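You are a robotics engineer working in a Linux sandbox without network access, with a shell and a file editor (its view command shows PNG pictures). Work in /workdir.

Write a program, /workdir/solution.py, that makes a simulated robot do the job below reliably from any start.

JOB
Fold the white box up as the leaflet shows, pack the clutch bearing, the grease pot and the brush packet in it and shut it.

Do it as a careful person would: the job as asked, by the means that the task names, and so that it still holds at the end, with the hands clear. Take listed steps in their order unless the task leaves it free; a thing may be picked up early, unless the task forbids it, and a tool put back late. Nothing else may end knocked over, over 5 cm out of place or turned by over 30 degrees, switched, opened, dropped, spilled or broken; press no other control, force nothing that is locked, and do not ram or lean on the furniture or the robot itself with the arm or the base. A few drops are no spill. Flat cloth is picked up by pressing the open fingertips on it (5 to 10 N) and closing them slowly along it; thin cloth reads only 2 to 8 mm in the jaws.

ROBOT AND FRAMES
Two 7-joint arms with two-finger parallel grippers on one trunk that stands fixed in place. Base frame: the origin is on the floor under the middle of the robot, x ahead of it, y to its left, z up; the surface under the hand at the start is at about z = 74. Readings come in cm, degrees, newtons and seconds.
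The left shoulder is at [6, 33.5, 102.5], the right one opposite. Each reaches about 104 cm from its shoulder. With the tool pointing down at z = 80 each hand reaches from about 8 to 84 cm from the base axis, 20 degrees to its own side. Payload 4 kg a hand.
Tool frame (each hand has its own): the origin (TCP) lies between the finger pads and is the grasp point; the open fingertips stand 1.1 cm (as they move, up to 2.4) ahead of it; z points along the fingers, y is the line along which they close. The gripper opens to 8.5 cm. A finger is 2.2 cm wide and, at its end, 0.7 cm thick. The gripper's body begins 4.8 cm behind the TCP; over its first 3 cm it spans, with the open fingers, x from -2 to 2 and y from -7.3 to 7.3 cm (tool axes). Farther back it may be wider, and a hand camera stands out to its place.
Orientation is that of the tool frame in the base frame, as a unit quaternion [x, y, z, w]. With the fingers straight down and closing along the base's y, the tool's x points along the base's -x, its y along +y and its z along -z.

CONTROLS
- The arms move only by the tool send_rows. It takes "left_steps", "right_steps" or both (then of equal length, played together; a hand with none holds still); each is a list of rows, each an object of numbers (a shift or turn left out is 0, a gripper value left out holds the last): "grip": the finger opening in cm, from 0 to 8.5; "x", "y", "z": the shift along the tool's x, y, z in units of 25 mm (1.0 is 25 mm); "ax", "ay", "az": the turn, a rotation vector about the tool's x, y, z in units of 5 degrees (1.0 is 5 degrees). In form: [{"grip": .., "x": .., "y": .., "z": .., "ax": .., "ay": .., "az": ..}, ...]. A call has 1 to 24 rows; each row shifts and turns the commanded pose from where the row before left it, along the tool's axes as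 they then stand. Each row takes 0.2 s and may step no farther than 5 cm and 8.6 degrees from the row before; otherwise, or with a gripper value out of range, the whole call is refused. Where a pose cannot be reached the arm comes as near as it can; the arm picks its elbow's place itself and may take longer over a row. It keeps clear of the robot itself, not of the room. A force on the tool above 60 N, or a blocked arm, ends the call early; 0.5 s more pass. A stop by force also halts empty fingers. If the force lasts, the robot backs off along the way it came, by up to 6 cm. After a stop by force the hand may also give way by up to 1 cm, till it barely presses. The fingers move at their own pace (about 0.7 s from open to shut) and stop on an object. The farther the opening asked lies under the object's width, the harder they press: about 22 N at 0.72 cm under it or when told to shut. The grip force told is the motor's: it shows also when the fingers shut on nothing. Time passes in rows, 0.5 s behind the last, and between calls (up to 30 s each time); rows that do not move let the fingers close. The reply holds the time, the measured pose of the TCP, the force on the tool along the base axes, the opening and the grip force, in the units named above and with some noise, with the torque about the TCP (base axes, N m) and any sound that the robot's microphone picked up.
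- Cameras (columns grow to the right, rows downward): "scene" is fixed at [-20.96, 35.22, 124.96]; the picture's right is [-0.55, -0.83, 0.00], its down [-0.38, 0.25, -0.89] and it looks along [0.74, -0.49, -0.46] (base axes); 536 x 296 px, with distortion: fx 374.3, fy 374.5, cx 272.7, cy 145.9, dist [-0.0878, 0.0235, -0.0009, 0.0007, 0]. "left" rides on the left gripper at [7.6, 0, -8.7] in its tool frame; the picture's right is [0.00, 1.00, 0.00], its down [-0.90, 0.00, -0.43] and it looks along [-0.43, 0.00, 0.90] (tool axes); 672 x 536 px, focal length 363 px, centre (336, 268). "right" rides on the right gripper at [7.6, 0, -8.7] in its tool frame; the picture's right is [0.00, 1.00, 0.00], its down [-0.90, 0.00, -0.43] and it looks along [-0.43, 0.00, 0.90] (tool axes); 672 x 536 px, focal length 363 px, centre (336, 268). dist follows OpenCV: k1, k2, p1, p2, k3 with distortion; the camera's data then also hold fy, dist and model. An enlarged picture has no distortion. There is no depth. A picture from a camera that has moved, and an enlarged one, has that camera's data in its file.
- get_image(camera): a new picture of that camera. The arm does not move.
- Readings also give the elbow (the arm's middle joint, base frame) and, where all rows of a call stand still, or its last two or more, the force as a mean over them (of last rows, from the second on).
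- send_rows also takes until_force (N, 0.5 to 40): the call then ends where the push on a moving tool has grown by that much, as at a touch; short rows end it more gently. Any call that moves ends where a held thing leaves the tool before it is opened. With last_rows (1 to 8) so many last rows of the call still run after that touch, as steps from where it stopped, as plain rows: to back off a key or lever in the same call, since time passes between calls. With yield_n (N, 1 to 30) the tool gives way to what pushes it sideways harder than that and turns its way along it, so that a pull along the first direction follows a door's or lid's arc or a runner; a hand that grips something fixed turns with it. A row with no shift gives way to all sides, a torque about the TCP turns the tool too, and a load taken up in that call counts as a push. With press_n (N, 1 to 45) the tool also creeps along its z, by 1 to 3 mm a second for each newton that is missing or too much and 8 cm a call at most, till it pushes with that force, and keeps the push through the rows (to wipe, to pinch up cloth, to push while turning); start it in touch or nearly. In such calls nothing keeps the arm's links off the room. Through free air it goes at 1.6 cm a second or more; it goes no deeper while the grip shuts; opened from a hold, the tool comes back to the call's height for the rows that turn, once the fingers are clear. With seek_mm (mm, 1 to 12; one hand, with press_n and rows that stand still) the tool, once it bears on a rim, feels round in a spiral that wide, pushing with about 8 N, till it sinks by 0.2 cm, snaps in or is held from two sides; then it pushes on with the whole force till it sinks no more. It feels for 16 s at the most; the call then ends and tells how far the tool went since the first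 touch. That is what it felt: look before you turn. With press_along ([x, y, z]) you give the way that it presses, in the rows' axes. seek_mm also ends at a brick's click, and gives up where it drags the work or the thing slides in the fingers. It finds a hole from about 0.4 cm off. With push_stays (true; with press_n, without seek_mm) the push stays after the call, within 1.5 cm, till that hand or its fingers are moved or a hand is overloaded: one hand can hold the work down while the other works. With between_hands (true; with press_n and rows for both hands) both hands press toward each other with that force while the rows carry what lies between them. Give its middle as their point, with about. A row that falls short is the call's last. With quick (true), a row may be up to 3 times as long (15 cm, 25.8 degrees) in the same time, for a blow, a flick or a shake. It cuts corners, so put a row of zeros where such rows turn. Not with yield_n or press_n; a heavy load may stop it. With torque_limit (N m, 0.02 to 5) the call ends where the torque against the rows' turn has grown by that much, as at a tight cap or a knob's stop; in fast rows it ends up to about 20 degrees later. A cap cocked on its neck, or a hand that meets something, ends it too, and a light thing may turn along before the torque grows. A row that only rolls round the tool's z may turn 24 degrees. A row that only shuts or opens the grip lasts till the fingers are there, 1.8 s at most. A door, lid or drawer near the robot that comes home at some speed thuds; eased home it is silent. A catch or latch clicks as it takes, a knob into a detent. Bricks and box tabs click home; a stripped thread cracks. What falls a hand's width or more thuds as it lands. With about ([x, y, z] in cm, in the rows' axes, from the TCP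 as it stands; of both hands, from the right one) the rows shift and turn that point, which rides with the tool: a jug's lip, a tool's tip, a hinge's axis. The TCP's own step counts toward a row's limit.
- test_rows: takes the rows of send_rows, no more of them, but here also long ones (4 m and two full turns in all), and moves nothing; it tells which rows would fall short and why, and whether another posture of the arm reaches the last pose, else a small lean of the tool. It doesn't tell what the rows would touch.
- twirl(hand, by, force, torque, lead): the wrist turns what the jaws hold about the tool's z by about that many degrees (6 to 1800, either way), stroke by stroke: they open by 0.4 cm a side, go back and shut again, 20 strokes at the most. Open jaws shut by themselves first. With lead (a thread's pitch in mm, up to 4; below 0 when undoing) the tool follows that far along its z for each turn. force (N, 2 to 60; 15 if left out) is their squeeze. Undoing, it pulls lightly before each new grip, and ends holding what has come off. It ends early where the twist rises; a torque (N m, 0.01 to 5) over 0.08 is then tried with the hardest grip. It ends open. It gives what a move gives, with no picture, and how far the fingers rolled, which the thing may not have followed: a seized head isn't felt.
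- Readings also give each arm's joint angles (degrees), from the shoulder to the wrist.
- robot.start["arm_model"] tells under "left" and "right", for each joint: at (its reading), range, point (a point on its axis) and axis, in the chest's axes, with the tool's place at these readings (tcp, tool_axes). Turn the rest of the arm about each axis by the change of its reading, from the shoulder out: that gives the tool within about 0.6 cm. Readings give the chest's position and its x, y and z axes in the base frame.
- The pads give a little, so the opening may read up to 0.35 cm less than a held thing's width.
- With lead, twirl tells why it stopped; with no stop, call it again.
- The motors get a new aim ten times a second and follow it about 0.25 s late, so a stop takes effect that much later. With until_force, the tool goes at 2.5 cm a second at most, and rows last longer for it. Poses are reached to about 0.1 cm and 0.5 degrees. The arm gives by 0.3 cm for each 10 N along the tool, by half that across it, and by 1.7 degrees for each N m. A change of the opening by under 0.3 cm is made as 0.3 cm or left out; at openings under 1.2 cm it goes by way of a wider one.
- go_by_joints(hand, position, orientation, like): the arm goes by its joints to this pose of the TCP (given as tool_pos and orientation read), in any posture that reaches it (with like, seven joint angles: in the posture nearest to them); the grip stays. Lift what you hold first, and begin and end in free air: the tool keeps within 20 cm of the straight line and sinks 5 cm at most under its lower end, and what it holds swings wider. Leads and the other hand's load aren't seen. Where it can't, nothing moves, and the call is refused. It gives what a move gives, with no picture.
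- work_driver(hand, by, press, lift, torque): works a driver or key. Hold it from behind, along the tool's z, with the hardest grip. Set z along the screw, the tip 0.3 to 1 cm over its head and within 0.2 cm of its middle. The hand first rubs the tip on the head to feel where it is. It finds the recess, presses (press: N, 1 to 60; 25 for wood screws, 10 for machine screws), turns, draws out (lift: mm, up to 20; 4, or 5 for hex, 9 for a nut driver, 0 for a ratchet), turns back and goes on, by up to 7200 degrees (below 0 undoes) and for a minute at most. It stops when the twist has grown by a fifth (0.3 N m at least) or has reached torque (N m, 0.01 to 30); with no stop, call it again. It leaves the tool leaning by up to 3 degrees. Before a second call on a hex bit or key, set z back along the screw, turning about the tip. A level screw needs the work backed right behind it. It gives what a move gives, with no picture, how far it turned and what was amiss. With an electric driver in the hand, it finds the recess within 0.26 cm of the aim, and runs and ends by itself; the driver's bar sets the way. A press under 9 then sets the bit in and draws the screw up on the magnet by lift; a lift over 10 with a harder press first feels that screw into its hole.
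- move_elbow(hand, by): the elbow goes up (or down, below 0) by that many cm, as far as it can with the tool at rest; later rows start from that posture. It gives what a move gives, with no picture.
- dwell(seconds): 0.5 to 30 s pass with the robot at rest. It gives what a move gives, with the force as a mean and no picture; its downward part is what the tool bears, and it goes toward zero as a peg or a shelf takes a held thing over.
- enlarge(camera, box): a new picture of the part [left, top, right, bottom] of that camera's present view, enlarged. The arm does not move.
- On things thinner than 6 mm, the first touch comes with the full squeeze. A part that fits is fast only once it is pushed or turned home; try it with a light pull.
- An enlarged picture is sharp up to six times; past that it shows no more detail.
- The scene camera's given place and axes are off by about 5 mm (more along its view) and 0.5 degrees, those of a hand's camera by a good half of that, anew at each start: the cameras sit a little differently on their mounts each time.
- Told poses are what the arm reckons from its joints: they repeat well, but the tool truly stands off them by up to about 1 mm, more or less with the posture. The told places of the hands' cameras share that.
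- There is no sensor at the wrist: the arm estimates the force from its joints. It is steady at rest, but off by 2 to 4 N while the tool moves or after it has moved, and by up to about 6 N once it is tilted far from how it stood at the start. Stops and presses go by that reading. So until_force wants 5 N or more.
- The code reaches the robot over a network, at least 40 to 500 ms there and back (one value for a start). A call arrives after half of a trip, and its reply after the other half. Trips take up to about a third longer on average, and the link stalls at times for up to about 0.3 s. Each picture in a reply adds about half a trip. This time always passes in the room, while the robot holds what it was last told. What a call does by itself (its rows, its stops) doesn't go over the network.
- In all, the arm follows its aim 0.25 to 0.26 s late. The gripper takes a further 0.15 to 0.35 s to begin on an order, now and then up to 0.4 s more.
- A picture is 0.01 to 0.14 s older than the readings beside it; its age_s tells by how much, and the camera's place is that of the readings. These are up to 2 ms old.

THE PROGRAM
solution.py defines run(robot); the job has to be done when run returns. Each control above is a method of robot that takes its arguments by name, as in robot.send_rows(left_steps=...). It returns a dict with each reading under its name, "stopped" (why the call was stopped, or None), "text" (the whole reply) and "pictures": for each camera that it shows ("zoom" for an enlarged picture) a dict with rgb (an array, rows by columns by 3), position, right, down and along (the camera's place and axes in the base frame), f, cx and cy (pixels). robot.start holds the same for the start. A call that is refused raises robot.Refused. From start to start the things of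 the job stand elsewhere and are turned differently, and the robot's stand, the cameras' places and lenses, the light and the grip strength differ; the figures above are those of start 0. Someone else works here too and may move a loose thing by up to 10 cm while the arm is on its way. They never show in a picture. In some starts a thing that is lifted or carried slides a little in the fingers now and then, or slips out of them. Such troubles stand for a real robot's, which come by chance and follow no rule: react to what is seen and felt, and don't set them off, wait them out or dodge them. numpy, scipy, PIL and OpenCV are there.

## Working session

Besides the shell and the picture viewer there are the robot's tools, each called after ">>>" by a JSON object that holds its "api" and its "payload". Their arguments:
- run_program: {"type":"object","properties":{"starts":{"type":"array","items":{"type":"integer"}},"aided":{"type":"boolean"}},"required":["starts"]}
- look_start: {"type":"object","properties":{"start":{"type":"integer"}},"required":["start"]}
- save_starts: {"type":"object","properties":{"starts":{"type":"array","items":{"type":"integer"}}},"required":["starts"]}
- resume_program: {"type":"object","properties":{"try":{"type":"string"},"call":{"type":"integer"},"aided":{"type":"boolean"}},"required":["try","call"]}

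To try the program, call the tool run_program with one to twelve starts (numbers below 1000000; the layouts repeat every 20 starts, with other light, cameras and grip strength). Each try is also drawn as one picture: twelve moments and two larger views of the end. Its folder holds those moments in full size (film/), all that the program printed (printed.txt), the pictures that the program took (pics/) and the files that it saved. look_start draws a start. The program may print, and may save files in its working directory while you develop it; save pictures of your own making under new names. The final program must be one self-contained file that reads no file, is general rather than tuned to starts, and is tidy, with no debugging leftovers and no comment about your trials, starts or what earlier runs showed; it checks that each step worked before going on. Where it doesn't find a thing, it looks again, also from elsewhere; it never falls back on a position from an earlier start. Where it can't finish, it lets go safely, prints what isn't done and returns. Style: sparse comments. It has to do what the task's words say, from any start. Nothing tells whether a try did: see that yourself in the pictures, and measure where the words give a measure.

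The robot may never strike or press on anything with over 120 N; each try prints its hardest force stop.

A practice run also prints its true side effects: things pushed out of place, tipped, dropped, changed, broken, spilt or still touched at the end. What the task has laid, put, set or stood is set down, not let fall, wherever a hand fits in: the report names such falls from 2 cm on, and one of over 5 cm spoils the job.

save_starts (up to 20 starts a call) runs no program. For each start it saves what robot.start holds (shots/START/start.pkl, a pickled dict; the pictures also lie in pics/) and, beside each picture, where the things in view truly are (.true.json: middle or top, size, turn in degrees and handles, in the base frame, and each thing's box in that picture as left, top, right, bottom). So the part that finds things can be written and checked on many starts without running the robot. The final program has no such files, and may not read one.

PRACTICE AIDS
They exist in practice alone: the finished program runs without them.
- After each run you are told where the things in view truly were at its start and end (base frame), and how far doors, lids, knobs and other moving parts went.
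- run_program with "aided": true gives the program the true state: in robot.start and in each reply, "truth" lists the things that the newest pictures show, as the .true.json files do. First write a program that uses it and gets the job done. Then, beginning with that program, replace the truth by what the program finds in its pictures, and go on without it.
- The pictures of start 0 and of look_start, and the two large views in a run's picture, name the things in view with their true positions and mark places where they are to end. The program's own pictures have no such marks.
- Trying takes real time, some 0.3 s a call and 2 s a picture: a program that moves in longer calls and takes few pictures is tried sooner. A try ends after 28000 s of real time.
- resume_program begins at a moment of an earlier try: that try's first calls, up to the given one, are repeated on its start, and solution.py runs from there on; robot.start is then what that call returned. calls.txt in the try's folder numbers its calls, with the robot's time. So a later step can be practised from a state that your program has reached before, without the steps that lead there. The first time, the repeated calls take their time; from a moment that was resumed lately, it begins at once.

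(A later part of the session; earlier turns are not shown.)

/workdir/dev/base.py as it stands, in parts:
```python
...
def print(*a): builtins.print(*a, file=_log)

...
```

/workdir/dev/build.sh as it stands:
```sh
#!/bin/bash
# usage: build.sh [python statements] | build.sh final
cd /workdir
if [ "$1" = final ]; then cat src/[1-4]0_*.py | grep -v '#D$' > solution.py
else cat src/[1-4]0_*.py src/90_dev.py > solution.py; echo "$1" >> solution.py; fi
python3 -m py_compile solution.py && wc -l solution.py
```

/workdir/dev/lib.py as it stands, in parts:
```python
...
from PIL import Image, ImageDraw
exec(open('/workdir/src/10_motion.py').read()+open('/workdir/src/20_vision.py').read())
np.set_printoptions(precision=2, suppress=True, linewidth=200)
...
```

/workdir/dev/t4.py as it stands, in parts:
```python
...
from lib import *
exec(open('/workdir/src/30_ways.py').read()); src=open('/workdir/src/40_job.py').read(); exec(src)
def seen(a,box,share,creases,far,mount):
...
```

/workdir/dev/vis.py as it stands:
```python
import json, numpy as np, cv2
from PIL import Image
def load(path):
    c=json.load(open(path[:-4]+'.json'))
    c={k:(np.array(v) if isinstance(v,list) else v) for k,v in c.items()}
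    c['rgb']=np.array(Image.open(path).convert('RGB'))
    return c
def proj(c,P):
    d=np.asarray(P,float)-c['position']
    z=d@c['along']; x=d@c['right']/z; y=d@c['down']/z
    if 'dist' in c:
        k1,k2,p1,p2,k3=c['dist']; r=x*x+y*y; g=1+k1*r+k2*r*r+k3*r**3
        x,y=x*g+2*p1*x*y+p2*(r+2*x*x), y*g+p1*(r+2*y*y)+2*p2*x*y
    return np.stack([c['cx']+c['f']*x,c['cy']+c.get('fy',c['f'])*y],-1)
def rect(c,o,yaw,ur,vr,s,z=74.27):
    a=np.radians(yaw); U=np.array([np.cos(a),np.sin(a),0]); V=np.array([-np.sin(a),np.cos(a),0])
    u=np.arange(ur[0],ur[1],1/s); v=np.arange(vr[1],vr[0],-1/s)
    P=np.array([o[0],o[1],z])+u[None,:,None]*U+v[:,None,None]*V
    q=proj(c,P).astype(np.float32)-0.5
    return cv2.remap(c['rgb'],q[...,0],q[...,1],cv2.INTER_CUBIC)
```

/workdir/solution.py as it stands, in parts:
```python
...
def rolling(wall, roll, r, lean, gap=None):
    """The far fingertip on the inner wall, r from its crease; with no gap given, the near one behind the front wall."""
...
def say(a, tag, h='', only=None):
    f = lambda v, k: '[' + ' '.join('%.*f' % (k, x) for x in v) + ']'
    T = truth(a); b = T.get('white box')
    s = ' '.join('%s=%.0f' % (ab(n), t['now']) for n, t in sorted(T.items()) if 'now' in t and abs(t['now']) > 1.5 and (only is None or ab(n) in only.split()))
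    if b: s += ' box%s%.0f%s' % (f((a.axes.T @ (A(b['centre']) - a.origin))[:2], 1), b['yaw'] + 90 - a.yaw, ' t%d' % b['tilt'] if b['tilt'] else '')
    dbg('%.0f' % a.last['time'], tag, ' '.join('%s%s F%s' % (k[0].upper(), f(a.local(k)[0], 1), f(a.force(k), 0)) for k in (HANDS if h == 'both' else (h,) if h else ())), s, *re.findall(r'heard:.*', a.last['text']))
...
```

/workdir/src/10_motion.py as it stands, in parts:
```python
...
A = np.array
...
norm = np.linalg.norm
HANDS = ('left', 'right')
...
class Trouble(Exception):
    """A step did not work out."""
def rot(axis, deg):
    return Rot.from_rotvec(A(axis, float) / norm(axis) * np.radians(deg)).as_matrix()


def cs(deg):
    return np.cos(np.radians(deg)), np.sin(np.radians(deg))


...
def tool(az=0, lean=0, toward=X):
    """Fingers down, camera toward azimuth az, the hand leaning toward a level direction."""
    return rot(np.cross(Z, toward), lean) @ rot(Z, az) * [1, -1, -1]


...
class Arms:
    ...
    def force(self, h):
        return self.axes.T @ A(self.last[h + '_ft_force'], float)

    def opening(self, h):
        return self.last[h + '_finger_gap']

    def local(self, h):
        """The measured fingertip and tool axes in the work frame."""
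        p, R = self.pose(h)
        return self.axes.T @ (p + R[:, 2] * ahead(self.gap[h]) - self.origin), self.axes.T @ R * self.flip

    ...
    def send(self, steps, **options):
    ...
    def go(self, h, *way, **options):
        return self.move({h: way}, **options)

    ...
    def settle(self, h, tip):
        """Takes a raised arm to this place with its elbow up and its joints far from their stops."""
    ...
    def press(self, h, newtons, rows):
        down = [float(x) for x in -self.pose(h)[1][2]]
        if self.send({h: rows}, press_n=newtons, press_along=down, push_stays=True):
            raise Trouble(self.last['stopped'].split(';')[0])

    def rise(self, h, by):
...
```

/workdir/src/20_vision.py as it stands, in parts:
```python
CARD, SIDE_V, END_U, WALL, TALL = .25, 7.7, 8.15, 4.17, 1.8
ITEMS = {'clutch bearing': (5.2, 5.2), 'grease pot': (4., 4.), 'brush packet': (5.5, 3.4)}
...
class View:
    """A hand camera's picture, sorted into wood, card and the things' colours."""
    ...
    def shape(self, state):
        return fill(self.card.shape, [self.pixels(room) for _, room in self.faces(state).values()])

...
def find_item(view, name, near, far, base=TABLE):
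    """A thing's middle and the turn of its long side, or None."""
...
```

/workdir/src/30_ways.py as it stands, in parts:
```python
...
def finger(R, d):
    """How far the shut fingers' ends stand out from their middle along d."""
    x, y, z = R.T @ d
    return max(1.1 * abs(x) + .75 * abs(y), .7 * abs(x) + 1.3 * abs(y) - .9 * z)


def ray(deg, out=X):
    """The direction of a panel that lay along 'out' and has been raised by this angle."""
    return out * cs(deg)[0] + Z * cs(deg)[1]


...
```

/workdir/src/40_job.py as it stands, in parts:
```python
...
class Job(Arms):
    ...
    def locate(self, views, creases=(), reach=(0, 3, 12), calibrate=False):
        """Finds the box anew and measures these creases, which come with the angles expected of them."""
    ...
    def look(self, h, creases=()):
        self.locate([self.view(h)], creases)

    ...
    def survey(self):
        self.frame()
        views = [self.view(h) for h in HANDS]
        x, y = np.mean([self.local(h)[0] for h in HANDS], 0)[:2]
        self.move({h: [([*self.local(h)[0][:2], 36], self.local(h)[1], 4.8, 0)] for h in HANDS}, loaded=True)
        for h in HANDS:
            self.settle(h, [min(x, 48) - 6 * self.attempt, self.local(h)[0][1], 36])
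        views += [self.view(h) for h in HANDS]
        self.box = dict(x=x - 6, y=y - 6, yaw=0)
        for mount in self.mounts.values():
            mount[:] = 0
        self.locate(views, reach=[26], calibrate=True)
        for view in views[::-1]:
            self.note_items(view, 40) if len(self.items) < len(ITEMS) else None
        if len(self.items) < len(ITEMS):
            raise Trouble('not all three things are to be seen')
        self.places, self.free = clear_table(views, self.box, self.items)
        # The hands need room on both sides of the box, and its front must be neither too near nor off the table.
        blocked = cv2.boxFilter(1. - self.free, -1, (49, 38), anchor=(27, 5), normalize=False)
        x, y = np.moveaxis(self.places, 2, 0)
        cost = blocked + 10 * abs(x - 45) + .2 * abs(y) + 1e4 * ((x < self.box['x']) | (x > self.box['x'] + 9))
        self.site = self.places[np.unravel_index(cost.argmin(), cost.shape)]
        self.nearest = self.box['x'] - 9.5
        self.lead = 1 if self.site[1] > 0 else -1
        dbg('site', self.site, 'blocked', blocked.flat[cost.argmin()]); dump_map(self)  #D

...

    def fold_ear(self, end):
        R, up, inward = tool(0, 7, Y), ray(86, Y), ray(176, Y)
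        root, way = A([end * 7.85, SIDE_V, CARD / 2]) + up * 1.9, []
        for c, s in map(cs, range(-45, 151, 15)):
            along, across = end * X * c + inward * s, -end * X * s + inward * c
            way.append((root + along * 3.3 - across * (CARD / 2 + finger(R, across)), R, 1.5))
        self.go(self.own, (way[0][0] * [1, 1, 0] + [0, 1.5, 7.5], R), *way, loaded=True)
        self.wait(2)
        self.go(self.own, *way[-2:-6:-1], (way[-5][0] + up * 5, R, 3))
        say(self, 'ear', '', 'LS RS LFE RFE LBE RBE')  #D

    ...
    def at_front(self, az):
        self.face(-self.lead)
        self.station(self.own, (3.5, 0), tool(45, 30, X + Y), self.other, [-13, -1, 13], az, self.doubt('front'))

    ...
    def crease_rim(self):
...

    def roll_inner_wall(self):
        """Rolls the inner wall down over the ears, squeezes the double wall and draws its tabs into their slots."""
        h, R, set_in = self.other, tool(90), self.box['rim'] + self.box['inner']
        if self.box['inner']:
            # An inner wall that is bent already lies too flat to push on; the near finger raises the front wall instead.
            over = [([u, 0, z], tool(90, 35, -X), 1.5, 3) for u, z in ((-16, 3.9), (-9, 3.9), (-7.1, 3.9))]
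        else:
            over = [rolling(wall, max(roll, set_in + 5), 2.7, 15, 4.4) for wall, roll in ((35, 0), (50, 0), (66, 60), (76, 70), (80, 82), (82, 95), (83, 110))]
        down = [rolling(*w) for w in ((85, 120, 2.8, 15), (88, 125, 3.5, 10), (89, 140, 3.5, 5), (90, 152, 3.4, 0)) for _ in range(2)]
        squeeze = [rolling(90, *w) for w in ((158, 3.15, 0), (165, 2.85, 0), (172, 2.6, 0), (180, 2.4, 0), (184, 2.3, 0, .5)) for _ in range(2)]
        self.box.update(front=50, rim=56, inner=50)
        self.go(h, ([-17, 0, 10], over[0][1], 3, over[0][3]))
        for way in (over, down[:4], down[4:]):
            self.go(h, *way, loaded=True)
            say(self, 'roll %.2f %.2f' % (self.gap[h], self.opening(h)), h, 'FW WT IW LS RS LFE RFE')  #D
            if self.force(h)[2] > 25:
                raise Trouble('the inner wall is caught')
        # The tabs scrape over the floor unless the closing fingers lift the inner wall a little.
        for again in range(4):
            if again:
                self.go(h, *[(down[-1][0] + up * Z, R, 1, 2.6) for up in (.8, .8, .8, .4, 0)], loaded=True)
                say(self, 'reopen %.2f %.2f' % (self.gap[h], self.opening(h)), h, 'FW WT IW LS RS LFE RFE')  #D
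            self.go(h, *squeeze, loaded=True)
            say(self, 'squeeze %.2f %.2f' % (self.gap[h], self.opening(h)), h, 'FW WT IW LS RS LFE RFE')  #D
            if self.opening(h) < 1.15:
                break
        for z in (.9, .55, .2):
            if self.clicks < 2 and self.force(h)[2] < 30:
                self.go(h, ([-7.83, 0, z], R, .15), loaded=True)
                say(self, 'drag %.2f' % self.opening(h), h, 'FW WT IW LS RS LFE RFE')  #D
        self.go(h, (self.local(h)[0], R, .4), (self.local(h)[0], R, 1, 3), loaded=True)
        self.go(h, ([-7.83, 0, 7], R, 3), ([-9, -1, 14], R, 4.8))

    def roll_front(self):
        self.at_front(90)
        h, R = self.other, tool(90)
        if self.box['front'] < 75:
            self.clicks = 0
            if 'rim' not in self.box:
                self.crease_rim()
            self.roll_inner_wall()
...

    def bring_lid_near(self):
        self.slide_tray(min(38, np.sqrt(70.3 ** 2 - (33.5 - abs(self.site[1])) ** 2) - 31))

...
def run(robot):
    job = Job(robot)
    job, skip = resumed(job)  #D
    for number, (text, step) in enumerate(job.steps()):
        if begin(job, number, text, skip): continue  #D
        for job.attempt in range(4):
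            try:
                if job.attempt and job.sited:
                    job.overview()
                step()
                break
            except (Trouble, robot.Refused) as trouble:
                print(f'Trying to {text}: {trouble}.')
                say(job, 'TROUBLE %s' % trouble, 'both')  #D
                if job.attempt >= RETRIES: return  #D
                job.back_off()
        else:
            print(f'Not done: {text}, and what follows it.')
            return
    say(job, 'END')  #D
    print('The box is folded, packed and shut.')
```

```bash
cd /workdir; python3 - <<'E'
import glob,pickle,numpy as np
from scipy.spatial.transform import Rotation as Rot
np.set_printoptions(precision=2,suppress=True,linewidth=200)
rows=[];keys=set();sizes=set();top=set()
for f in glob.glob('shots/*/start.pkl'):
    s=pickle.load(open(f,'rb')); top|=set(s)
    for h in ('left','right'):
        p=s['pictures'][h]; keys|=set(p); sizes.add(np.shape(p['rgb']))
        R=Rot.from_quat(s[h+'_orientation']).as_matrix()
        rows.append([p['f'],p['cx'],p['cy'],*R.T@(np.array(p['position'])-s[h+'_tool_pos']),*R.T@p['along'],*s['chest position'],*np.abs(s[h+'_tool_pos'])])
rows=np.array(rows); print(len(rows),keys,sizes,top); print(rows.min(0)); print(rows.max(0))
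E
```

```text
80 {'along', 'f', 'cy', 'down', 'right', 'age_s', 'rgb', 'cx', 'position'} {(536, 672, 3)} {'left_grasp_force', 'time', 'text', 'left_ft_force', 'left_orientation', 'right_joint angles', 'chest position', 'pictures', 'right_ft_torque', 'right_orientation', 'left_joint angles', 'right_grasp_force', 'left_finger_gap', 'stopped', 'head pan, tilt', 'right_finger_gap', 'left_ft_torque', 'chest axes', 'left_elbow', 'right_tool_pos', 'left_tool_pos', 'arm_model', 'right_ft_force', 'right_elbow'}
[363.1  336.   268.     7.4   -0.05  -8.69  -0.43  -0.     0.9   -0.03  -0.02 102.46  37.25   3.88  97.27]
[363.1  336.   268.     7.64   0.15  -8.37  -0.43   0.     0.9    0.03   0.03 102.5   58.3   50.8  108.05]
```

```bash
cd /workdir; python3 - <<'E'
p='src/40_job.py'; s=open(p).read()
old=s[s.index("    def fold_ear(self, end):"):s.index("        self.go(self.own, (way[0][0] * [1, 1, 0]")]
new='''    def fold_ear(self, end):
        """The finger rises as it pushes, which keeps the ear's lower corner from digging into the card under it."""
        R, up, inward = tool(0, 7, Y), ray(86, Y), ray(176, Y)
        root, way = A([end * 7.85, SIDE_V, CARD / 2]), []
        for deg in range(-45, 151, 15):
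            (c, s), height = cs(deg), min(1.9, 1.35 + deg / 160)
            along, across = end * X * c + inward * s, -end * X * s + inward * c
            way.append((root + up * height + along * 3.3 - across * (CARD / 2 + finger(R, across)), R, 1.5))
'''
s=s.replace(old,new).replace("for job.attempt in range(4):","for job.attempt in range(6):")
open(p,'w').write(s)
E
grep -n "attempt" src/40_job.py | cut -c1-170
cd dev; cat > t8.py <<'E'
from lib import *
exec(open('/workdir/src/30_ways.py').read()); exec(open('/workdir/src/40_job.py').read())
SH=[]
def seen(a,box,share,*r): SH.append(share)
for d in sorted(glob.glob('/workdir/shots/*'),key=lambda d:int(d.split('/')[-1])):
    if int(d.split('/')[-1])<100: continue
    s=pickle.load(open(d+'/start.pkl','rb')); T={}
    for f in glob.glob(d+'/pics/*.true.json'):
        t=json.load(open(f)); t=t if isinstance(t,list) else [x for v in t.values() if isinstance(v,list) for x in v if isinstance(x,dict)]
        T.update({x['name']:x for x in t})
    j=Job.__new__(Job); j.side=1; V=[View(s['pictures'][h],np.zeros(6)) for h in HANDS]
    x,y=np.mean([s[h+'_tool_pos'] for h in HANDS],0)[:2]; j.box=dict(x=x-6,y=y-6,yaw=0)
    try: j.locate(V,reach=[26],calibrate=True)
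    except Trouble as e: print(d,e); continue
    b=T['white box']; e=A([j.box['x']-b['centre'][0],j.box['y']-b['centre'][1],j.box['yaw']-b['yaw']-90]); it=[]
    for n in ITEMS:
        f=[find_item(v,n,v.at[:2],40) for v in V]
        it.append('/'.join('%.1f'%norm(x[0]-T[n]['centre'][:2]) if x else '-' for x in f))
    print(d.split('/')[-1],e,'%.2f'%SH[-1],*it)
E
python3 t8.py
```

```text
11:        self.items, self.lead, self.attempt, self.sited = {}, 1, 0, False
71:            self.settle(h, [min(x, 48) - 6 * self.attempt, self.local(h)[0][1], 36])
288:        preload = np.clip(1.7 * (23 + self.attempt) / max(1, self.force(h) @ out - idle), 1.9, 3)
326:        return {name: self.box.get(name, 0) for name in names if self.attempt}
368:        h, long = self.other, 8.93 - .15 * self.attempt
593:        for job.attempt in range(6):
595:                if job.attempt and job.sited:
602:                if job.attempt >= RETRIES: return  #D
9100 [0.24 0.1  0.09] 0.99 -/- -/- 0.3/-
9201 [-0.07 -0.22  0.34] 0.96 0.2/0.2 0.3/0.1 0.3/0.1
9302 [0.16 0.21 0.54] 1.00 -/- -/0.6 -/0.4
9403 [-0.   -0.07  0.04] 0.91 0.3/- 0.2/- 0.3/-
9504 [ 0.14  0.1  -0.3 ] 0.96 -/- 0.3/- 0.2/-
9605 [ 0.25 -0.02 -0.35] 0.94 -/- 0.4/- 0.4/0.4
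9706 [ 0.13 -0.22  0.41] 0.93 -/- 0.5/- 0.3/-
9807 [ 0.07 -0.03 -0.18] 0.95 -/- 0.4/- 0.1/-
9908 [ 0.22  0.14 -0.08] 0.89 -/- 0.1/- 0.2/-
10009 [-0.08  0.06  0.17] 0.95 -/- 0.1/- 0.0/0.2
20110 [0.36 0.03 0.16] 0.95 0.3/- 0.4/- 0.4/-
30211 [-0.12  0.11  0.14] 0.96 -/- 0.1/- 0.1/-
40312 [0.23 0.06 0.73] 0.93 0.1/- 0.3/- 0.3/0.4
50413 [ 0.19  0.05 -0.16] 1.00 -/- 0.3/0.3 0.4/-
60514 [ 0.17 -0.09  0.31] 0.99 0.2/0.3 0.3/0.3 0.3/0.2
70615 [0.03 0.24 0.22] 0.92 0.3/- 0.3/- 0.2/-
80716 [ 0.17  0.02 -0.07] 0.93 0.3/- 0.5/- 0.4/0.3
90817 [-0.16 -0.13 -0.1 ] 0.85 -/0.3 0.4/0.2 0.2/0.1
100918 [ 0.11 -0.05  0.43] 0.95 -/- 0.3/- 0.1/-
999999 [0.28 0.29 0.08] 0.85 -/- 0.4/0.5 0.4/0.5
```

```bash
cd /workdir; for d in runs/05[23]_*; do echo -n "$(grep -o 'click' $d/log.txt | wc -l)/$(grep -c ' seat ' $d/log.txt) "; done; echo; python3 - <<'E'
p='src/10_motion.py'; s=open(p).read()
s=s.replace("""        if self.send({h: rows}, press_n=newtons, press_along=down, push_stays=True):
            raise Trouble(self.last['stopped'].split(';')[0])
""","""        why = self.send({h: rows}, press_n=newtons, press_along=down, push_stays=True)
        if why:
            raise Trouble(why.split(';')[0])
""")
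open(p,'w').write(s)
p='src/40_job.py'; s=open(p).read()
s=s.replace("""        for h in HANDS:
            self.settle(h, [min(x, 48) - 6 * self.attempt, self.local(h)[0][1], 36])
""","""        elsewhere = rot(Z, 50 + 110 * self.attempt) @ X * 9 * bool(self.attempt)
        for h in HANDS:
            self.settle(h, elsewhere + [min(x, 48), self.local(h)[0][1], 36])
""")
a=s.index("    def roll_inner_wall(self):"); b=s.index("    def bring_lid_near(self):")
new='''    def roll_inner_wall(self):
        """Rolls the inner wall down over the ears."""
        h = self.other
        if self.box['inner']:
            # An inner wall that is bent already lies too flat to push on; the near finger raises the front wall instead.
            over = [([u, 0, 3.9], tool(90, 35, -X), 1.5, 3) for u in (-16, -9, -7.1)]
        else:
            over = [rolling(*w, 2.7, 15, 4.4) for w in ((35, 57), (50, 57), (66, 60), (76, 70), (80, 82), (82, 95), (83, 110))]
        down = [rolling(*w) for w in ((85, 120, 2.8, 15), (88, 125, 3.5, 10), (89, 140, 3.5, 5), (90, 152, 3.4, 0)) for _ in range(2)]
        self.box.update(front=50, rim=56, inner=50)
        self.go(h, ([-17, 0, 10], over[0][1], 3, over[0][3]))
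        for way in (over, down[:4], down[4:]):
            self.go(h, *way, loaded=True)
            say(self, 'roll %.2f %.2f' % (self.gap[h], self.opening(h)), h, 'FW WT IW')  #D
            if self.force(h)[2] > 25:
                raise Trouble('the inner wall is caught')

    def lock_tabs(self):
        """Squeezes the double wall, lifting it so that its tabs clear the floor, and draws them into their slots."""
        h, R = self.other, tool(90)
        squeeze = [rolling(90, *w) for w in ((158, 3.15, 0), (165, 2.85, 0), (172, 2.6, 0), (180, 2.4, 0), (184, 2.3, 0, .5)) for _ in range(2)]
        for _ in range(4):
            self.go(h, *squeeze, loaded=True)
            say(self, 'squeeze %.2f %.2f' % (self.gap[h], self.opening(h)), h, 'FW WT IW')  #D
            if self.opening(h) < 1.15:
                break
            self.go(h, *[([-7, 0, z], R, 1, 2.6) for z in (2.2, 2.2, 2.2, 1.8, 1.4)], loaded=True)
            say(self, 'reopen %.2f %.2f' % (self.gap[h], self.opening(h)), h, 'FW WT IW')  #D
        else:
            raise Trouble('the tabs are caught on the floor')
        for z in (.9, .55, .2):
            if self.clicks < 2 and self.force(h)[2] < 30:
                self.go(h, ([-7.83, 0, z], R, .15), loaded=True)
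                say(self, 'drag %.2f' % self.opening(h), h, 'FW WT IW')  #D
        self.go(h, (self.local(h)[0], R, .4), (self.local(h)[0], R, 1, 3), loaded=True)
        self.go(h, ([-7.83, 0, 7], R, 3), ([-9, -1, 14], R, 4.8))

    def roll_front(self):
        self.at_front(90)
        h, R = self.other, tool(90)
        if self.box['front'] < 75:
            self.clicks = 0
            if 'rim' not in self.box:
                self.crease_rim()
            self.roll_inner_wall()
            self.lock_tabs()
        elif self.clicks < 2:
            self.go(h, ([-7.4, 0, 7], R, 3, 4), ([-7.4, 0, 1.4], R, 1.5), loaded=True)
            self.lock_tabs()
        loose = dict(self.box, front=50, rim=56, inner=50)
        self.box.update({name: 90 for name in self.box if 'side' in name or 'front ear' in name}, rim=82, inner=97)
        self.look(h, {'front': 90})
        if self.box['front'] < 75:
            self.box = loose
            raise Trouble('the front wall did not lock')
        for v, z in ((0, 4), (4.2, 3.9), (-4.2, 3.9)):
            if self.clicks < 2:
                at = A([-7.7, v, 0])
                self.go(h, (at + 6 * Z, R, 3, 0), (at + 5 * Z, R, .5), (at + z * Z, R, .3), (at + z * Z, R), (at + 8 * Z, R, 1.5), loaded=True)
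                say(self, 'seat', h, 'FW WT IW')  #D
        if self.clicks < 2:
            if self.attempt < 2:
                raise Trouble('the tabs did not click home')
            print('The front wall stands, but its tabs were not heard to click.')

'''
open(p,'w').write(s[:a]+new+s[b:])
E
dev/build.sh final; cp solution.py dev/final_1.py; grep -n "#" solution.py | cut -c1-150; python3 -m pyflakes solution.py 2>&1 | head; grep -n "say(\|dbg(\|open(\|truth" solution.py; awk 'length>150' solution.py | wc -l
```

```text
2/0 2/0 2/0 2/0 2/0 2/0 2/0 2/0 2/0 2/0 2/0 2/0 2/0 2/0 2/0 2/0 
1030 solution.py
138:            # Card that slides over the pads is no lost load: go on from there.
195:# The blank as the leaflet draws it, in cm from the middle of its floor: u toward the lid, v to the left.
196:# Each panel: the panel it hangs on, a point of its crease, the way it lies from there, its outline.
245:        # A standing wall is dim and takes on much of the table's colour.
395:# Fingertip poses in the box's frame: x toward the lid, y toward the own hand, z up from the table.
459:    # Looking
527:        # The hands need room on both sides of the box, and its front must be neither too near nor off the table.
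535:    # Small moves
597:    # Carrying
682:            # The card creeps under the fingertips and turns only while it slides, so both way and turn are made longer.
718:    # Folding
833:            # An inner wall that is bent already lies too flat to push on; the near finger raises the front wall instead.
903:    # Packing and shutting
python3.13: No module named pyflakes
1
```

>>> {"api": "run_program", "payload": {"starts": [102,203,304,406,508,610,712,814,916,1018,1121,1225]}}

```text
start 102: the program ran to its end; ended at 905 s after 353 calls; force stops 0; side effects: none; picture: runs/055_start102/film.png
truly, at the start (base frame, cm): white box middle [50.9, 1.6, 74.1], turned -103.0 degrees; clutch bearing middle [42.1, 23.7, 74.9], turned -65.0 degrees; white box inside top [51.0, 1.6, 74.3], turned -103.0 degrees; grease pot middle [51.1, 19.9, 74.9], turned 121.0 degrees; brush packet middle [61.9, 19.5, 74.9], turned -6.0 degrees; red t-shirt middle [69.1, 52.9, 79.3], its own corners (two of the hem, then the upper outer ends) [[78.6, 50.2, 74.2], [73.7, 52.0, 74.1], [78.9, 61.1, 75.3], [76.9, 57.7, 74.4]], the middle of its top edge [66.6, 52.7, 83.3], 11% lying open; white box right side middle [48.8, -7.9, 74.1], turned to 0.0 degrees (shut 90.0, open 0.0); white box right front ear middle [38.5, -5.6, 74.1], turned to -0.0 degrees (shut 90.0, open 0.0); white box front wall middle [40.8, 3.9, 74.1], turned to -0.0 degrees (shut 90.0, open 0.0); white box right back ear middle [58.7, -10.1, 74.1], turned to 0.0 degrees (shut 90.0, open 0.0); white box wall top middle [38.5, 4.4, 74.1], turned to 0.0 degrees (shut 90.0, open 0.0); white box inner wall middle [36.1, 4.9, 74.1], turned to 0.0 degrees (shut 90.0, open 0.0); white box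 back wall middle [60.9, -0.6, 74.1], turned to -0.0 degrees (shut 90.0, open 0.0); white box left side middle [53.0, 11.2, 74.1], turned to 0.0 degrees (shut 90.0, open 0.0); white box left front ear middle [42.8, 13.4, 74.1], turned to -0.0 degrees (shut 90.0, open 0.0); white box right lid wing middle [68.8, -11.4, 74.1], turned to 0.0 degrees (shut 90.0, open 0.0)
truly, at the end (base frame, cm): white box inside top [41.0, 11.2, 74.3], turned -89.0 degrees; white box left lid wing middle [41.0, 18.5, 76.5], turned to 87.3 degrees (shut 90.0, open 0.0); white box left side middle [40.8, 18.9, 76.3], turned to 89.5 degrees (shut 90.0, open 0.0); white box right lid wing middle [41.1, 3.9, 76.5], turned to 87.4 degrees (shut 90.0, open 0.0); white box right side middle [40.9, 3.6, 76.3], turned to 89.8 degrees (shut 90.0, open 0.0); white box lid middle [41.3, 11.2, 78.2], turned to 90.9 degrees (shut 90.0, open 0.0); white box wall top middle [33.0, 11.1, 78.4], turned to 81.4 degrees (shut 90.0, open 0.0); white box back wall middle [49.0, 11.3, 76.3], turned to 90.6 degrees (shut 90.0, open 0.0); white box lid flap middle [34.0, 11.2, 76.3], turned to 100.3 degrees (shut 90.0, open 0.0); white box inner wall middle [33.4, 11.1, 76.4], turned to 97.5 degrees (shut 90.0, open 0.0); white box front wall middle [32.6, 11.1, 76.3], turned to 89.4 degrees (shut 90.0, open 0.0); red t-shirt middle [69.1, 52.9, 79.3], its own corners (two of the hem, then the upper outer ends) [[78.6, 50.2, 74.2], [73.7, 52.0, 74.1], [78.9, 61.1, 75.3], [76.9, 57.7, 74.4]], the middle of its top edge [66.6, 52.7, 83.3], 11% lying open
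truly, parts that move: white box right side turns from 90 (shut) to 0 (open) degrees: 0 at the start, 0 to 151.2 on the way, 89.8 at the end; white box right front ear turns from 90 (shut) to 0 (open) degrees: -0 at the start, -47.4 to 145.2 on the way, 89.5 at the end; white box front wall turns from 90 (shut) to 0 (open) degrees: -0 at the start, -0 to 90.6 on the way, 89.4 at the end; white box right back ear turns from 90 (shut) to 0 (open) degrees: 0 at the start, -47.4 to 149.2 on the way, 90 at the end; white box wall top turns from 90 (shut) to 0 (open) degrees: 0 at the start, 0 to 97.9 on the way, 81.4 at the end; white box inner wall turns from 90 (shut) to 0 (open) degrees: 0 at the start, 0 to 109.4 on the way, 97.5 at the end; white box back wall turns from 90 (shut) to 0 (open) degrees: -0 at the start, -0.2 to 90.6 on the way, 90.6 at the end; white box left side turns from 90 (shut) to 0 (open) degrees: 0 at the start, 0 to 152.5 on the way, 89.5 at the end
Trying to shut the lid: the lid did not stay flush with its wings inside.
Trying to shut the lid: the lid did not stay flush with its wings inside.
Trying to shut the lid: the lid did not stay flush with its wings inside.
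Trying to shut the lid: the lid did not stay flush with its wings inside.
The box is folded, packed and shut.

start 203: the program ran to its end; ended at 719 s after 338 calls; force stops 0; side effects: none; picture: runs/055_start203/film.png
truly, at the start (base frame, cm): white box middle [39.9, -20.8, 74.1], turned -78.0 degrees; clutch bearing middle [32.6, 4.5, 74.9], turned -89.0 degrees; white box inside top [40.0, -20.8, 74.3], turned -78.0 degrees; grease pot middle [43.4, 2.1, 74.9], turned 73.0 degrees; brush packet middle [50.6, 1.4, 74.9], turned -24.0 degrees; red t-shirt middle [59.1, 32.9, 79.3], its own corners (two of the hem, then the upper outer ends) [[68.5, 30.2, 74.2], [63.7, 32.1, 74.1], [68.9, 41.1, 75.3], [66.9, 37.7, 74.4]], the middle of its top edge [56.6, 32.7, 83.3], 11% lying open; white box right side middle [42.0, -30.4, 74.1], turned to 0.0 degrees (shut 90.0, open 0.0); white box right back ear middle [51.9, -28.2, 74.1], turned to 0.0 degrees (shut 90.0, open 0.0); box leaflet middle [64.7, -55.6, 87.3], turned -90.0 degrees; white box right front ear middle [31.7, -32.6, 74.1], turned to -0.0 degrees (shut 90.0, open 0.0); white box right lid wing middle [61.6, -25.1, 74.1], turned to 0.0 degrees (shut 90.0, open 0.0); white box back wall middle [49.9, -18.6, 74.1], turned to -0.0 degrees (shut 90.0, open 0.0); white box left lid wing middle [57.8, -7.9, 74.1], turned to 0.0 degrees (shut 90.0, open 0.0); white box left back ear middle [47.7, -9.1, 74.1], turned to 0.0 degrees (shut 90.0, open 0.0); white box front wall middle [29.8, -23.0, 74.1], turned to -0.0 degrees (shut 90.0, open 0.0); white box lid middle [59.4, -16.5, 74.1], turned to 0.0 degrees (shut 90.0, open 0.0)
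truly, at the end (base frame, cm): white box inside top [39.5, 0.2, 74.3], turned -89.0 degrees; white box left lid wing middle [39.5, 7.5, 76.6], turned to 87.2 degrees (shut 90.0, open 0.0); white box left side middle [39.3, 7.9, 76.3], turned to 89.1 degrees (shut 90.0, open 0.0); white box right lid wing middle [39.7, -7.1, 76.6], turned to 87.3 degrees (shut 90.0, open 0.0); white box right side middle [39.5, -7.5, 76.3], turned to 89.1 degrees (shut 90.0, open 0.0); white box lid middle [39.8, 0.2, 78.2], turned to 90.9 degrees (shut 90.0, open 0.0); white box back wall middle [47.5, 0.3, 76.3], turned to 90.6 degrees (shut 90.0, open 0.0); white box wall top middle [31.5, 0.1, 78.4], turned to 82.5 degrees (shut 90.0, open 0.0); white box lid flap middle [32.6, 0.1, 76.3], turned to 101.5 degrees (shut 90.0, open 0.0); white box inner wall middle [31.9, 0.1, 76.4], turned to 96.4 degrees (shut 90.0, open 0.0); white box front wall middle [31.2, 0.1, 76.3], turned to 89.3 degrees (shut 90.0, open 0.0); red t-shirt middle [59.1, 32.9, 79.3], its own corners (two of the hem, then the upper outer ends) [[68.5, 30.2, 74.2], [63.7, 32.1, 74.1], [68.9, 41.1, 75.3], [66.9, 37.7, 74.4]], the middle of its top edge [56.6, 32.7, 83.3], 11% lying open
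truly, parts that move: white box right side turns from 90 (shut) to 0 (open) degrees: 0 at the start, 0 to 156.5 on the way, 89.1 at the end; white box right back ear turns from 90 (shut) to 0 (open) degrees: 0 at the start, -65.7 to 148.2 on the way, 90 at the end; white box right front ear turns from 90 (shut) to 0 (open) degrees: -0 at the start, -65.7 to 144.7 on the way, 89.5 at the end; white box right lid wing turns from 90 (shut) to 0 (open) degrees: 0 at the start, 0 to 98.3 on the way, 87.3 at the end; white box back wall turns from 90 (shut) to 0 (open) degrees: -0 at the start, -0.2 to 90.6 on the way, 90.6 at the end; white box left lid wing turns from 90 (shut) to 0 (open) degrees: 0 at the start, 0 to 93.4 on the way, 87.2 at the end; white box left back ear turns from 90 (shut) to 0 (open) degrees: 0 at the start, -52 to 147.9 on the way, 90 at the end; white box front wall turns from 90 (shut) to 0 (open) degrees: -0 at the start, -0 to 90.4 on the way, 89.3 at the end
Trying to fold a wing: the right wing did not stay up.
Trying to fold a wing: the right wing did not stay up.
The box is folded, packed and shut.

start 304: the program ran to its end; ended at 589 s after 287 calls; force stops 0; side effects: none; picture: runs/055_start304/film.png
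truly, at the start (base frame, cm): white box middle [43.9, -13.9, 74.1], turned -93.0 degrees; clutch bearing middle [38.2, 7.2, 74.9], turned -96.0 degrees; white box inside top [44.1, -13.9, 74.3], turned -93.0 degrees; grease pot middle [45.5, 6.6, 74.9], turned 104.0 degrees; brush packet middle [53.5, 9.8, 74.9], turned -26.0 degrees; white box right back ear middle [53.5, -24.2, 74.1], turned to 0.0 degrees (shut 90.0, open 0.0); white box right side middle [43.3, -23.7, 74.1], turned to 0.0 degrees (shut 90.0, open 0.0); white box back wall middle [54.2, -14.5, 74.1], turned to -0.0 degrees (shut 90.0, open 0.0); white box right lid wing middle [63.7, -23.9, 74.1], turned to 0.0 degrees (shut 90.0, open 0.0); white box right front ear middle [32.9, -23.0, 74.1], turned to -0.0 degrees (shut 90.0, open 0.0); white box lid middle [63.9, -15.1, 74.1], turned to 0.0 degrees (shut 90.0, open 0.0); white box front wall middle [33.6, -13.3, 74.1], turned to -0.0 degrees (shut 90.0, open 0.0); red t-shirt middle [64.1, 38.0, 79.3], its own corners (two of the hem, then the upper outer ends) [[73.5, 35.2, 74.2], [68.7, 37.1, 74.1], [73.9, 46.1, 75.3], [71.9, 42.7, 74.4]], the middle of its top edge [61.6, 37.7, 83.3], 11% lying open; white box left back ear middle [54.7, -4.8, 74.1], turned to 0.0 degrees (shut 90.0, open 0.0); white box left side middle [44.5, -4.2, 74.1], turned to 0.0 degrees (shut 90.0, open 0.0); white box wall top middle [31.2, -13.2, 74.1], turned to 0.0 degrees (shut 90.0, open 0.0)
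truly, at the end (base frame, cm): white box inside top [39.8, 0.1, 74.3], turned -88.0 degrees; white box left lid wing middle [39.5, 7.4, 76.6], turned to 87.2 degrees (shut 90.0, open 0.0); white box right lid wing middle [40.1, -7.2, 76.6], turned to 87.3 degrees (shut 90.0, open 0.0); white box left side middle [39.3, 7.8, 76.3], turned to 89.1 degrees (shut 90.0, open 0.0); white box right side middle [39.9, -7.6, 76.3], turned to 89.3 degrees (shut 90.0, open 0.0); white box lid middle [40.1, 0.1, 78.2], turned to 90.6 degrees (shut 90.0, open 0.0); white box back wall middle [47.8, 0.4, 76.3], turned to 90.6 degrees (shut 90.0, open 0.0); white box wall top middle [31.8, -0.2, 78.4], turned to 81.9 degrees (shut 90.0, open 0.0); white box lid flap middle [32.8, -0.2, 76.4], turned to 100.0 degrees (shut 90.0, open 0.0); white box inner wall middle [32.2, -0.2, 76.4], turned to 97.1 degrees (shut 90.0, open 0.0); white box front wall middle [31.5, -0.2, 76.3], turned to 89.4 degrees (shut 90.0, open 0.0); red t-shirt middle [64.1, 38.0, 79.3], its own corners (two of the hem, then the upper outer ends) [[73.5, 35.2, 74.2], [68.7, 37.1, 74.1], [73.9, 46.1, 75.3], [71.9, 42.7, 74.4]], the middle of its top edge [61.6, 37.7, 83.3], 11% lying open
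truly, parts that move: white box right back ear turns from 90 (shut) to 0 (open) degrees: 0 at the start, -59.9 to 148.4 on the way, 90 at the end; white box right side turns from 90 (shut) to 0 (open) degrees: 0 at the start, 0 to 154.7 on the way, 89.3 at the end; white box back wall turns from 90 (shut) to 0 (open) degrees: -0 at the start, -0.3 to 90.6 on the way, 90.6 at the end; white box right lid wing turns from 90 (shut) to 0 (open) degrees: 0 at the start, 0 to 94.7 on the way, 87.3 at the end; white box right front ear turns from 90 (shut) to 0 (open) degrees: -0 at the start, -59.9 to 144.1 on the way, 89.5 at the end; white box lid turns from 90 (shut) to 0 (open) degrees: 0 at the start, -2.7 to 90.6 on the way, 90.6 at the end; white box front wall turns from 90 (shut) to 0 (open) degrees: -0 at the start, -0 to 90.4 on the way, 89.4 at the end; white box left back ear turns from 90 (shut) to 0 (open) degrees: 0 at the start, -58.4 to 149.3 on the way, 90 at the end
The box is folded, packed and shut.

start 406: the program ran to its end; ended at 714 s after 313 calls; force stops 0; side effects: none; picture: runs/055_start406/film.png
truly, at the start (base frame, cm): white box middle [47.5, -25.3, 74.1], turned -83.0 degrees; clutch bearing middle [37.9, -0.4, 74.9], turned -84.0 degrees; white box inside top [47.6, -25.3, 74.3], turned -83.0 degrees; grease pot middle [47.3, -2.1, 74.9], turned 101.0 degrees; brush packet middle [56.1, 2.4, 74.9], turned -34.0 degrees; white box right side middle [48.7, -35.0, 74.1], turned to 0.0 degrees (shut 90.0, open 0.0); white box right back ear middle [58.8, -33.6, 74.1], turned to 0.0 degrees (shut 90.0, open 0.0); white box right front ear middle [38.3, -36.3, 74.1], turned to -0.0 degrees (shut 90.0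, open 0.0); white box back wall middle [57.7, -24.0, 74.1], turned to -0.0 degrees (shut 90.0, open 0.0); box leaflet middle [68.4, -58.0, 87.3], turned -88.0 degrees; white box front wall middle [37.3, -26.6, 74.1], turned to -0.0 degrees (shut 90.0, open 0.0); white box right lid wing middle [68.7, -31.4, 74.1], turned to 0.0 degrees (shut 90.0, open 0.0); white box wall top middle [34.9, -26.9, 74.1], turned to 0.0 degrees (shut 90.0, open 0.0); white box inner wall middle [32.5, -27.2, 74.1], turned to 0.0 degrees (shut 90.0, open 0.0); red t-shirt middle [64.1, 33.0, 79.3], its own corners (two of the hem, then the upper outer ends) [[73.5, 30.2, 74.2], [68.7, 32.1, 74.1], [73.9, 41.1, 75.3], [71.9, 37.7, 74.4]], the middle of its top edge [61.6, 32.7, 83.3], 11% lying open; white box lid middle [67.3, -22.7, 74.1], turned to 0.0 degrees (shut 90.0, open 0.0)
truly, at the end (base frame, cm): white box left lid wing middle [39.7, 7.4, 76.6], turned to 87.4 degrees (shut 90.0, open 0.0); white box left side middle [39.5, 7.8, 76.3], turned to 89.9 degrees (shut 90.0, open 0.0); white box right lid wing middle [39.5, -7.1, 76.6], turned to 87.2 degrees (shut 90.0, open 0.0); white box right side middle [39.2, -7.6, 76.3], turned to 89.1 degrees (shut 90.0, open 0.0); white box lid middle [39.8, 0.1, 78.2], turned to 90.5 degrees (shut 90.0, open 0.0); white box wall top middle [31.5, 0.3, 78.4], turned to 81.7 degrees (shut 90.0, open 0.0); white box back wall middle [47.5, 0.0, 76.3], turned to 90.6 degrees (shut 90.0, open 0.0); white box lid flap middle [32.5, 0.3, 76.4], turned to 100.0 degrees (shut 90.0, open 0.0); white box inner wall middle [31.9, 0.3, 76.4], turned to 97.2 degrees (shut 90.0, open 0.0); white box front wall middle [31.2, 0.3, 76.3], turned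 to 89.4 degrees (shut 90.0, open 0.0); red t-shirt middle [64.1, 33.0, 79.3], its own corners (two of the hem, then the upper outer ends) [[73.5, 30.2, 74.2], [68.7, 32.1, 74.1], [73.9, 41.1, 75.3], [71.9, 37.7, 74.4]], the middle of its top edge [61.6, 32.7, 83.3], 11% lying open
truly, parts that move: white box right side turns from 90 (shut) to 0 (open) degrees: 0 at the start, 0 to 149.8 on the way, 89.1 at the end; white box right back ear turns from 90 (shut) to 0 (open) degrees: 0 at the start, -42.1 to 146.3 on the way, 90 at the end; white box right front ear turns from 90 (shut) to 0 (open) degrees: -0 at the start, -42.1 to 148.2 on the way, 89.5 at the end; white box back wall turns from 90 (shut) to 0 (open) degrees: -0 at the start, -0.2 to 90.6 on the way, 90.6 at the end; white box front wall turns from 90 (shut) to 0 (open) degrees: -0 at the start, -0 to 90.4 on the way, 89.4 at the end; white box right lid wing turns from 90 (shut) to 0 (open) degrees: 0 at the start, 0 to 94.2 on the way, 87.2 at the end; white box wall top turns from 90 (shut) to 0 (open) degrees: 0 at the start, 0 to 98 on the way, 81.7 at the end; white box inner wall turns from 90 (shut) to 0 (open) degrees: 0 at the start, 0 to 109.2 on the way, 97.2 at the end
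Trying to pack the grease pot: the grease pot is not in the fingers.
The box is folded, packed and shut.

start 508: the program ran to its end; ended at 613 s after 298 calls; force stops 0; side effects: none; picture: runs/055_start508/film.png
truly, at the start (base frame, cm): white box middle [42.1, -10.0, 74.1], turned -59.0 degrees; clutch bearing middle [33.3, 11.1, 74.9], turned -103.0 degrees; white box inside top [42.3, -9.9, 74.3], turned -59.0 degrees; grease pot middle [41.3, 14.5, 74.9], turned 82.0 degrees; brush packet middle [48.1, 13.5, 74.9], turned 6.0 degrees; white box right side middle [47.1, -18.3, 74.1], turned to 0.0 degrees (shut 90.0, open 0.0); white box back wall middle [51.0, -4.7, 74.1], turned to -0.0 degrees (shut 90.0, open 0.0); white box front wall middle [33.3, -15.2, 74.1], turned to -0.0 degrees (shut 90.0, open 0.0); white box right back ear middle [55.9, -13.1, 74.1], turned to 0.0 degrees (shut 90.0, open 0.0); white box left lid wing middle [55.1, 8.0, 74.1], turned to 0.0 degrees (shut 90.0, open 0.0); red t-shirt middle [59.1, 42.9, 79.3], its own corners (two of the hem, then the upper outer ends) [[68.5, 40.2, 74.2], [63.7, 42.1, 74.1], [68.9, 51.1, 75.3], [66.9, 47.7, 74.4]], the middle of its top edge [56.6, 42.7, 83.3], 11% lying open; white box right front ear middle [38.2, -23.7, 74.1], turned to -0.0 degrees (shut 90.0, open 0.0); white box left side middle [37.1, -1.6, 74.1], turned to 0.0 degrees (shut 90.0, open 0.0); white box wall top middle [31.2, -16.5, 74.1], turned to 0.0 degrees (shut 90.0, open 0.0); white box left back ear middle [45.9, 3.6, 74.1], turned to 0.0 degrees (shut 90.0, open 0.0); white box inner wall middle [29.2, -17.7, 74.1], turned to 0.0 degrees (shut 90.0, open 0.0)
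truly, at the end (base frame, cm): white box right lid wing middle [40.0, -5.4, 76.6], turned to 87.3 degrees (shut 90.0, open 0.0); white box left lid wing middle [39.8, 9.2, 76.6], turned to 87.2 degrees (shut 90.0, open 0.0); white box right side middle [39.8, -5.7, 76.3], turned to 89.7 degrees (shut 90.0, open 0.0); white box left side middle [39.6, 9.6, 76.3], turned to 89.0 degrees (shut 90.0, open 0.0); white box lid middle [40.1, 1.9, 78.2], turned to 90.2 degrees (shut 90.0, open 0.0); white box wall top middle [31.8, 1.8, 78.4], turned to 81.3 degrees (shut 90.0, open 0.0); white box back wall middle [47.8, 2.0, 76.3], turned to 90.6 degrees (shut 90.0, open 0.0); white box lid flap middle [32.8, 1.8, 76.5], turned to 98.6 degrees (shut 90.0, open 0.0); white box inner wall middle [32.2, 1.8, 76.4], turned to 97.6 degrees (shut 90.0, open 0.0); white box front wall middle [31.5, 1.8, 76.3], turned to 89.4 degrees (shut 90.0, open 0.0); red t-shirt middle [59.1, 42.9, 79.3], its own corners (two of the hem, then the upper outer ends) [[68.5, 40.2, 74.2], [63.7, 42.1, 74.1], [68.9, 51.1, 75.3], [66.9, 47.7, 74.4]], the middle of its top edge [56.6, 42.7, 83.3], 11% lying open; box leaflet middle [63.6, -46.8, 87.3], turned -85.0 degrees
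truly, parts that move: white box right side turns from 90 (shut) to 0 (open) degrees: 0 at the start, 0 to 152.2 on the way, 89.7 at the end; white box back wall turns from 90 (shut) to 0 (open) degrees: -0 at the start, -0.1 to 90.6 on the way, 90.6 at the end; white box front wall turns from 90 (shut) to 0 (open) degrees: -0 at the start, -0 to 90.4 on the way, 89.4 at the end; white box right back ear turns from 90 (shut) to 0 (open) degrees: 0 at the start, -51.3 to 148.5 on the way, 90 at the end; white box left lid wing turns from 90 (shut) to 0 (open) degrees: 0 at the start, 0 to 100.1 on the way, 87.2 at the end; white box right front ear turns from 90 (shut) to 0 (open) degrees: -0 at the start, -51.4 to 144.1 on the way, 89.5 at the end; white box left side turns from 90 (shut) to 0 (open) degrees: 0 at the start, 0 to 150.3 on the way, 89 at the end; white box wall top turns from 90 (shut) to 0 (open) degrees: 0 at the start, 0 to 97.8 on the way, 81.3 at the end
The box is folded, packed and shut.

start 610: the program ran to its end; ended at 612 s after 309 calls; force stops 0; side effects: none; picture: runs/055_start610/film.png
truly, at the start (base frame, cm): white box middle [36.8, -16.1, 74.1], turned -65.0 degrees; clutch bearing middle [33.6, 8.7, 74.9], turned -105.0 degrees; white box inside top [37.0, -16.1, 74.3], turned -65.0 degrees; grease pot middle [40.6, 6.0, 74.9], turned 90.0 degrees; brush packet middle [47.3, 7.8, 74.9], turned 18.0 degrees; white box right back ear middle [50.2, -20.6, 74.1], turned to 0.0 degrees (shut 90.0, open 0.0); white box right side middle [41.0, -25.0, 74.1], turned to 0.0 degrees (shut 90.0, open 0.0); white box back wall middle [46.1, -11.7, 74.1], turned to -0.0 degrees (shut 90.0, open 0.0); white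 box right lid wing middle [58.9, -15.4, 74.1], turned to 0.0 degrees (shut 90.0, open 0.0); white box lid middle [55.0, -7.6, 74.1], turned to 0.0 degrees (shut 90.0, open 0.0); white box right front ear middle [31.5, -29.4, 74.1], turned to -0.0 degrees (shut 90.0, open 0.0); white box left lid wing middle [51.5, 0.5, 74.1], turned to 0.0 degrees (shut 90.0, open 0.0); white box front wall middle [27.5, -20.5, 74.1], turned to -0.0 degrees (shut 90.0, open 0.0); white box left back ear middle [41.9, -3.0, 74.1], turned to 0.0 degrees (shut 90.0, open 0.0); white box left side middle [32.7, -7.3, 74.1], turned to 0.0 degrees (shut 90.0, open 0.0); box leaflet middle [58.6, -51.8, 87.3], turned -93.0 degrees
truly, at the end (base frame, cm): white box middle [39.3, 1.6, 74.1], turned -90.0 degrees; white box inside top [39.5, 1.6, 74.3], turned -90.0 degrees; white box left lid wing middle [39.5, 8.8, 76.6], turned to 87.3 degrees (shut 90.0, open 0.0); white box left side middle [39.3, 9.2, 76.3], turned to 89.5 degrees (shut 90.0, open 0.0); white box right lid wing middle [39.5, -5.7, 76.6], turned to 87.2 degrees (shut 90.0, open 0.0); white box right side middle [39.3, -6.1, 76.3], turned to 89.1 degrees (shut 90.0, open 0.0); white box lid middle [39.8, 1.6, 78.2], turned to 90.4 degrees (shut 90.0, open 0.0); white box back wall middle [47.5, 1.6, 76.3], turned to 90.6 degrees (shut 90.0, open 0.0); white box wall top middle [31.5, 1.5, 78.4], turned to 81.6 degrees (shut 90.0, open 0.0); white box lid flap middle [32.5, 1.5, 76.5], turned to 100.5 degrees (shut 90.0, open 0.0); white box inner wall middle [31.8, 1.5, 76.4], turned to 97.3 degrees (shut 90.0, open 0.0); white box front wall middle [31.1, 1.5, 76.3], turned to 89.4 degrees (shut 90.0, open 0.0);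 red t-shirt middle [59.1, 37.9, 79.3], its own corners (two of the hem, then the upper outer ends) [[68.5, 35.2, 74.2], [63.7, 37.1, 74.1], [68.9, 46.1, 75.3], [66.9, 42.7, 74.4]], the middle of its top edge [56.6, 37.7, 83.3], 11% lying open; box leaflet middle [58.6, -51.8, 87.3], turned -93.0 degrees
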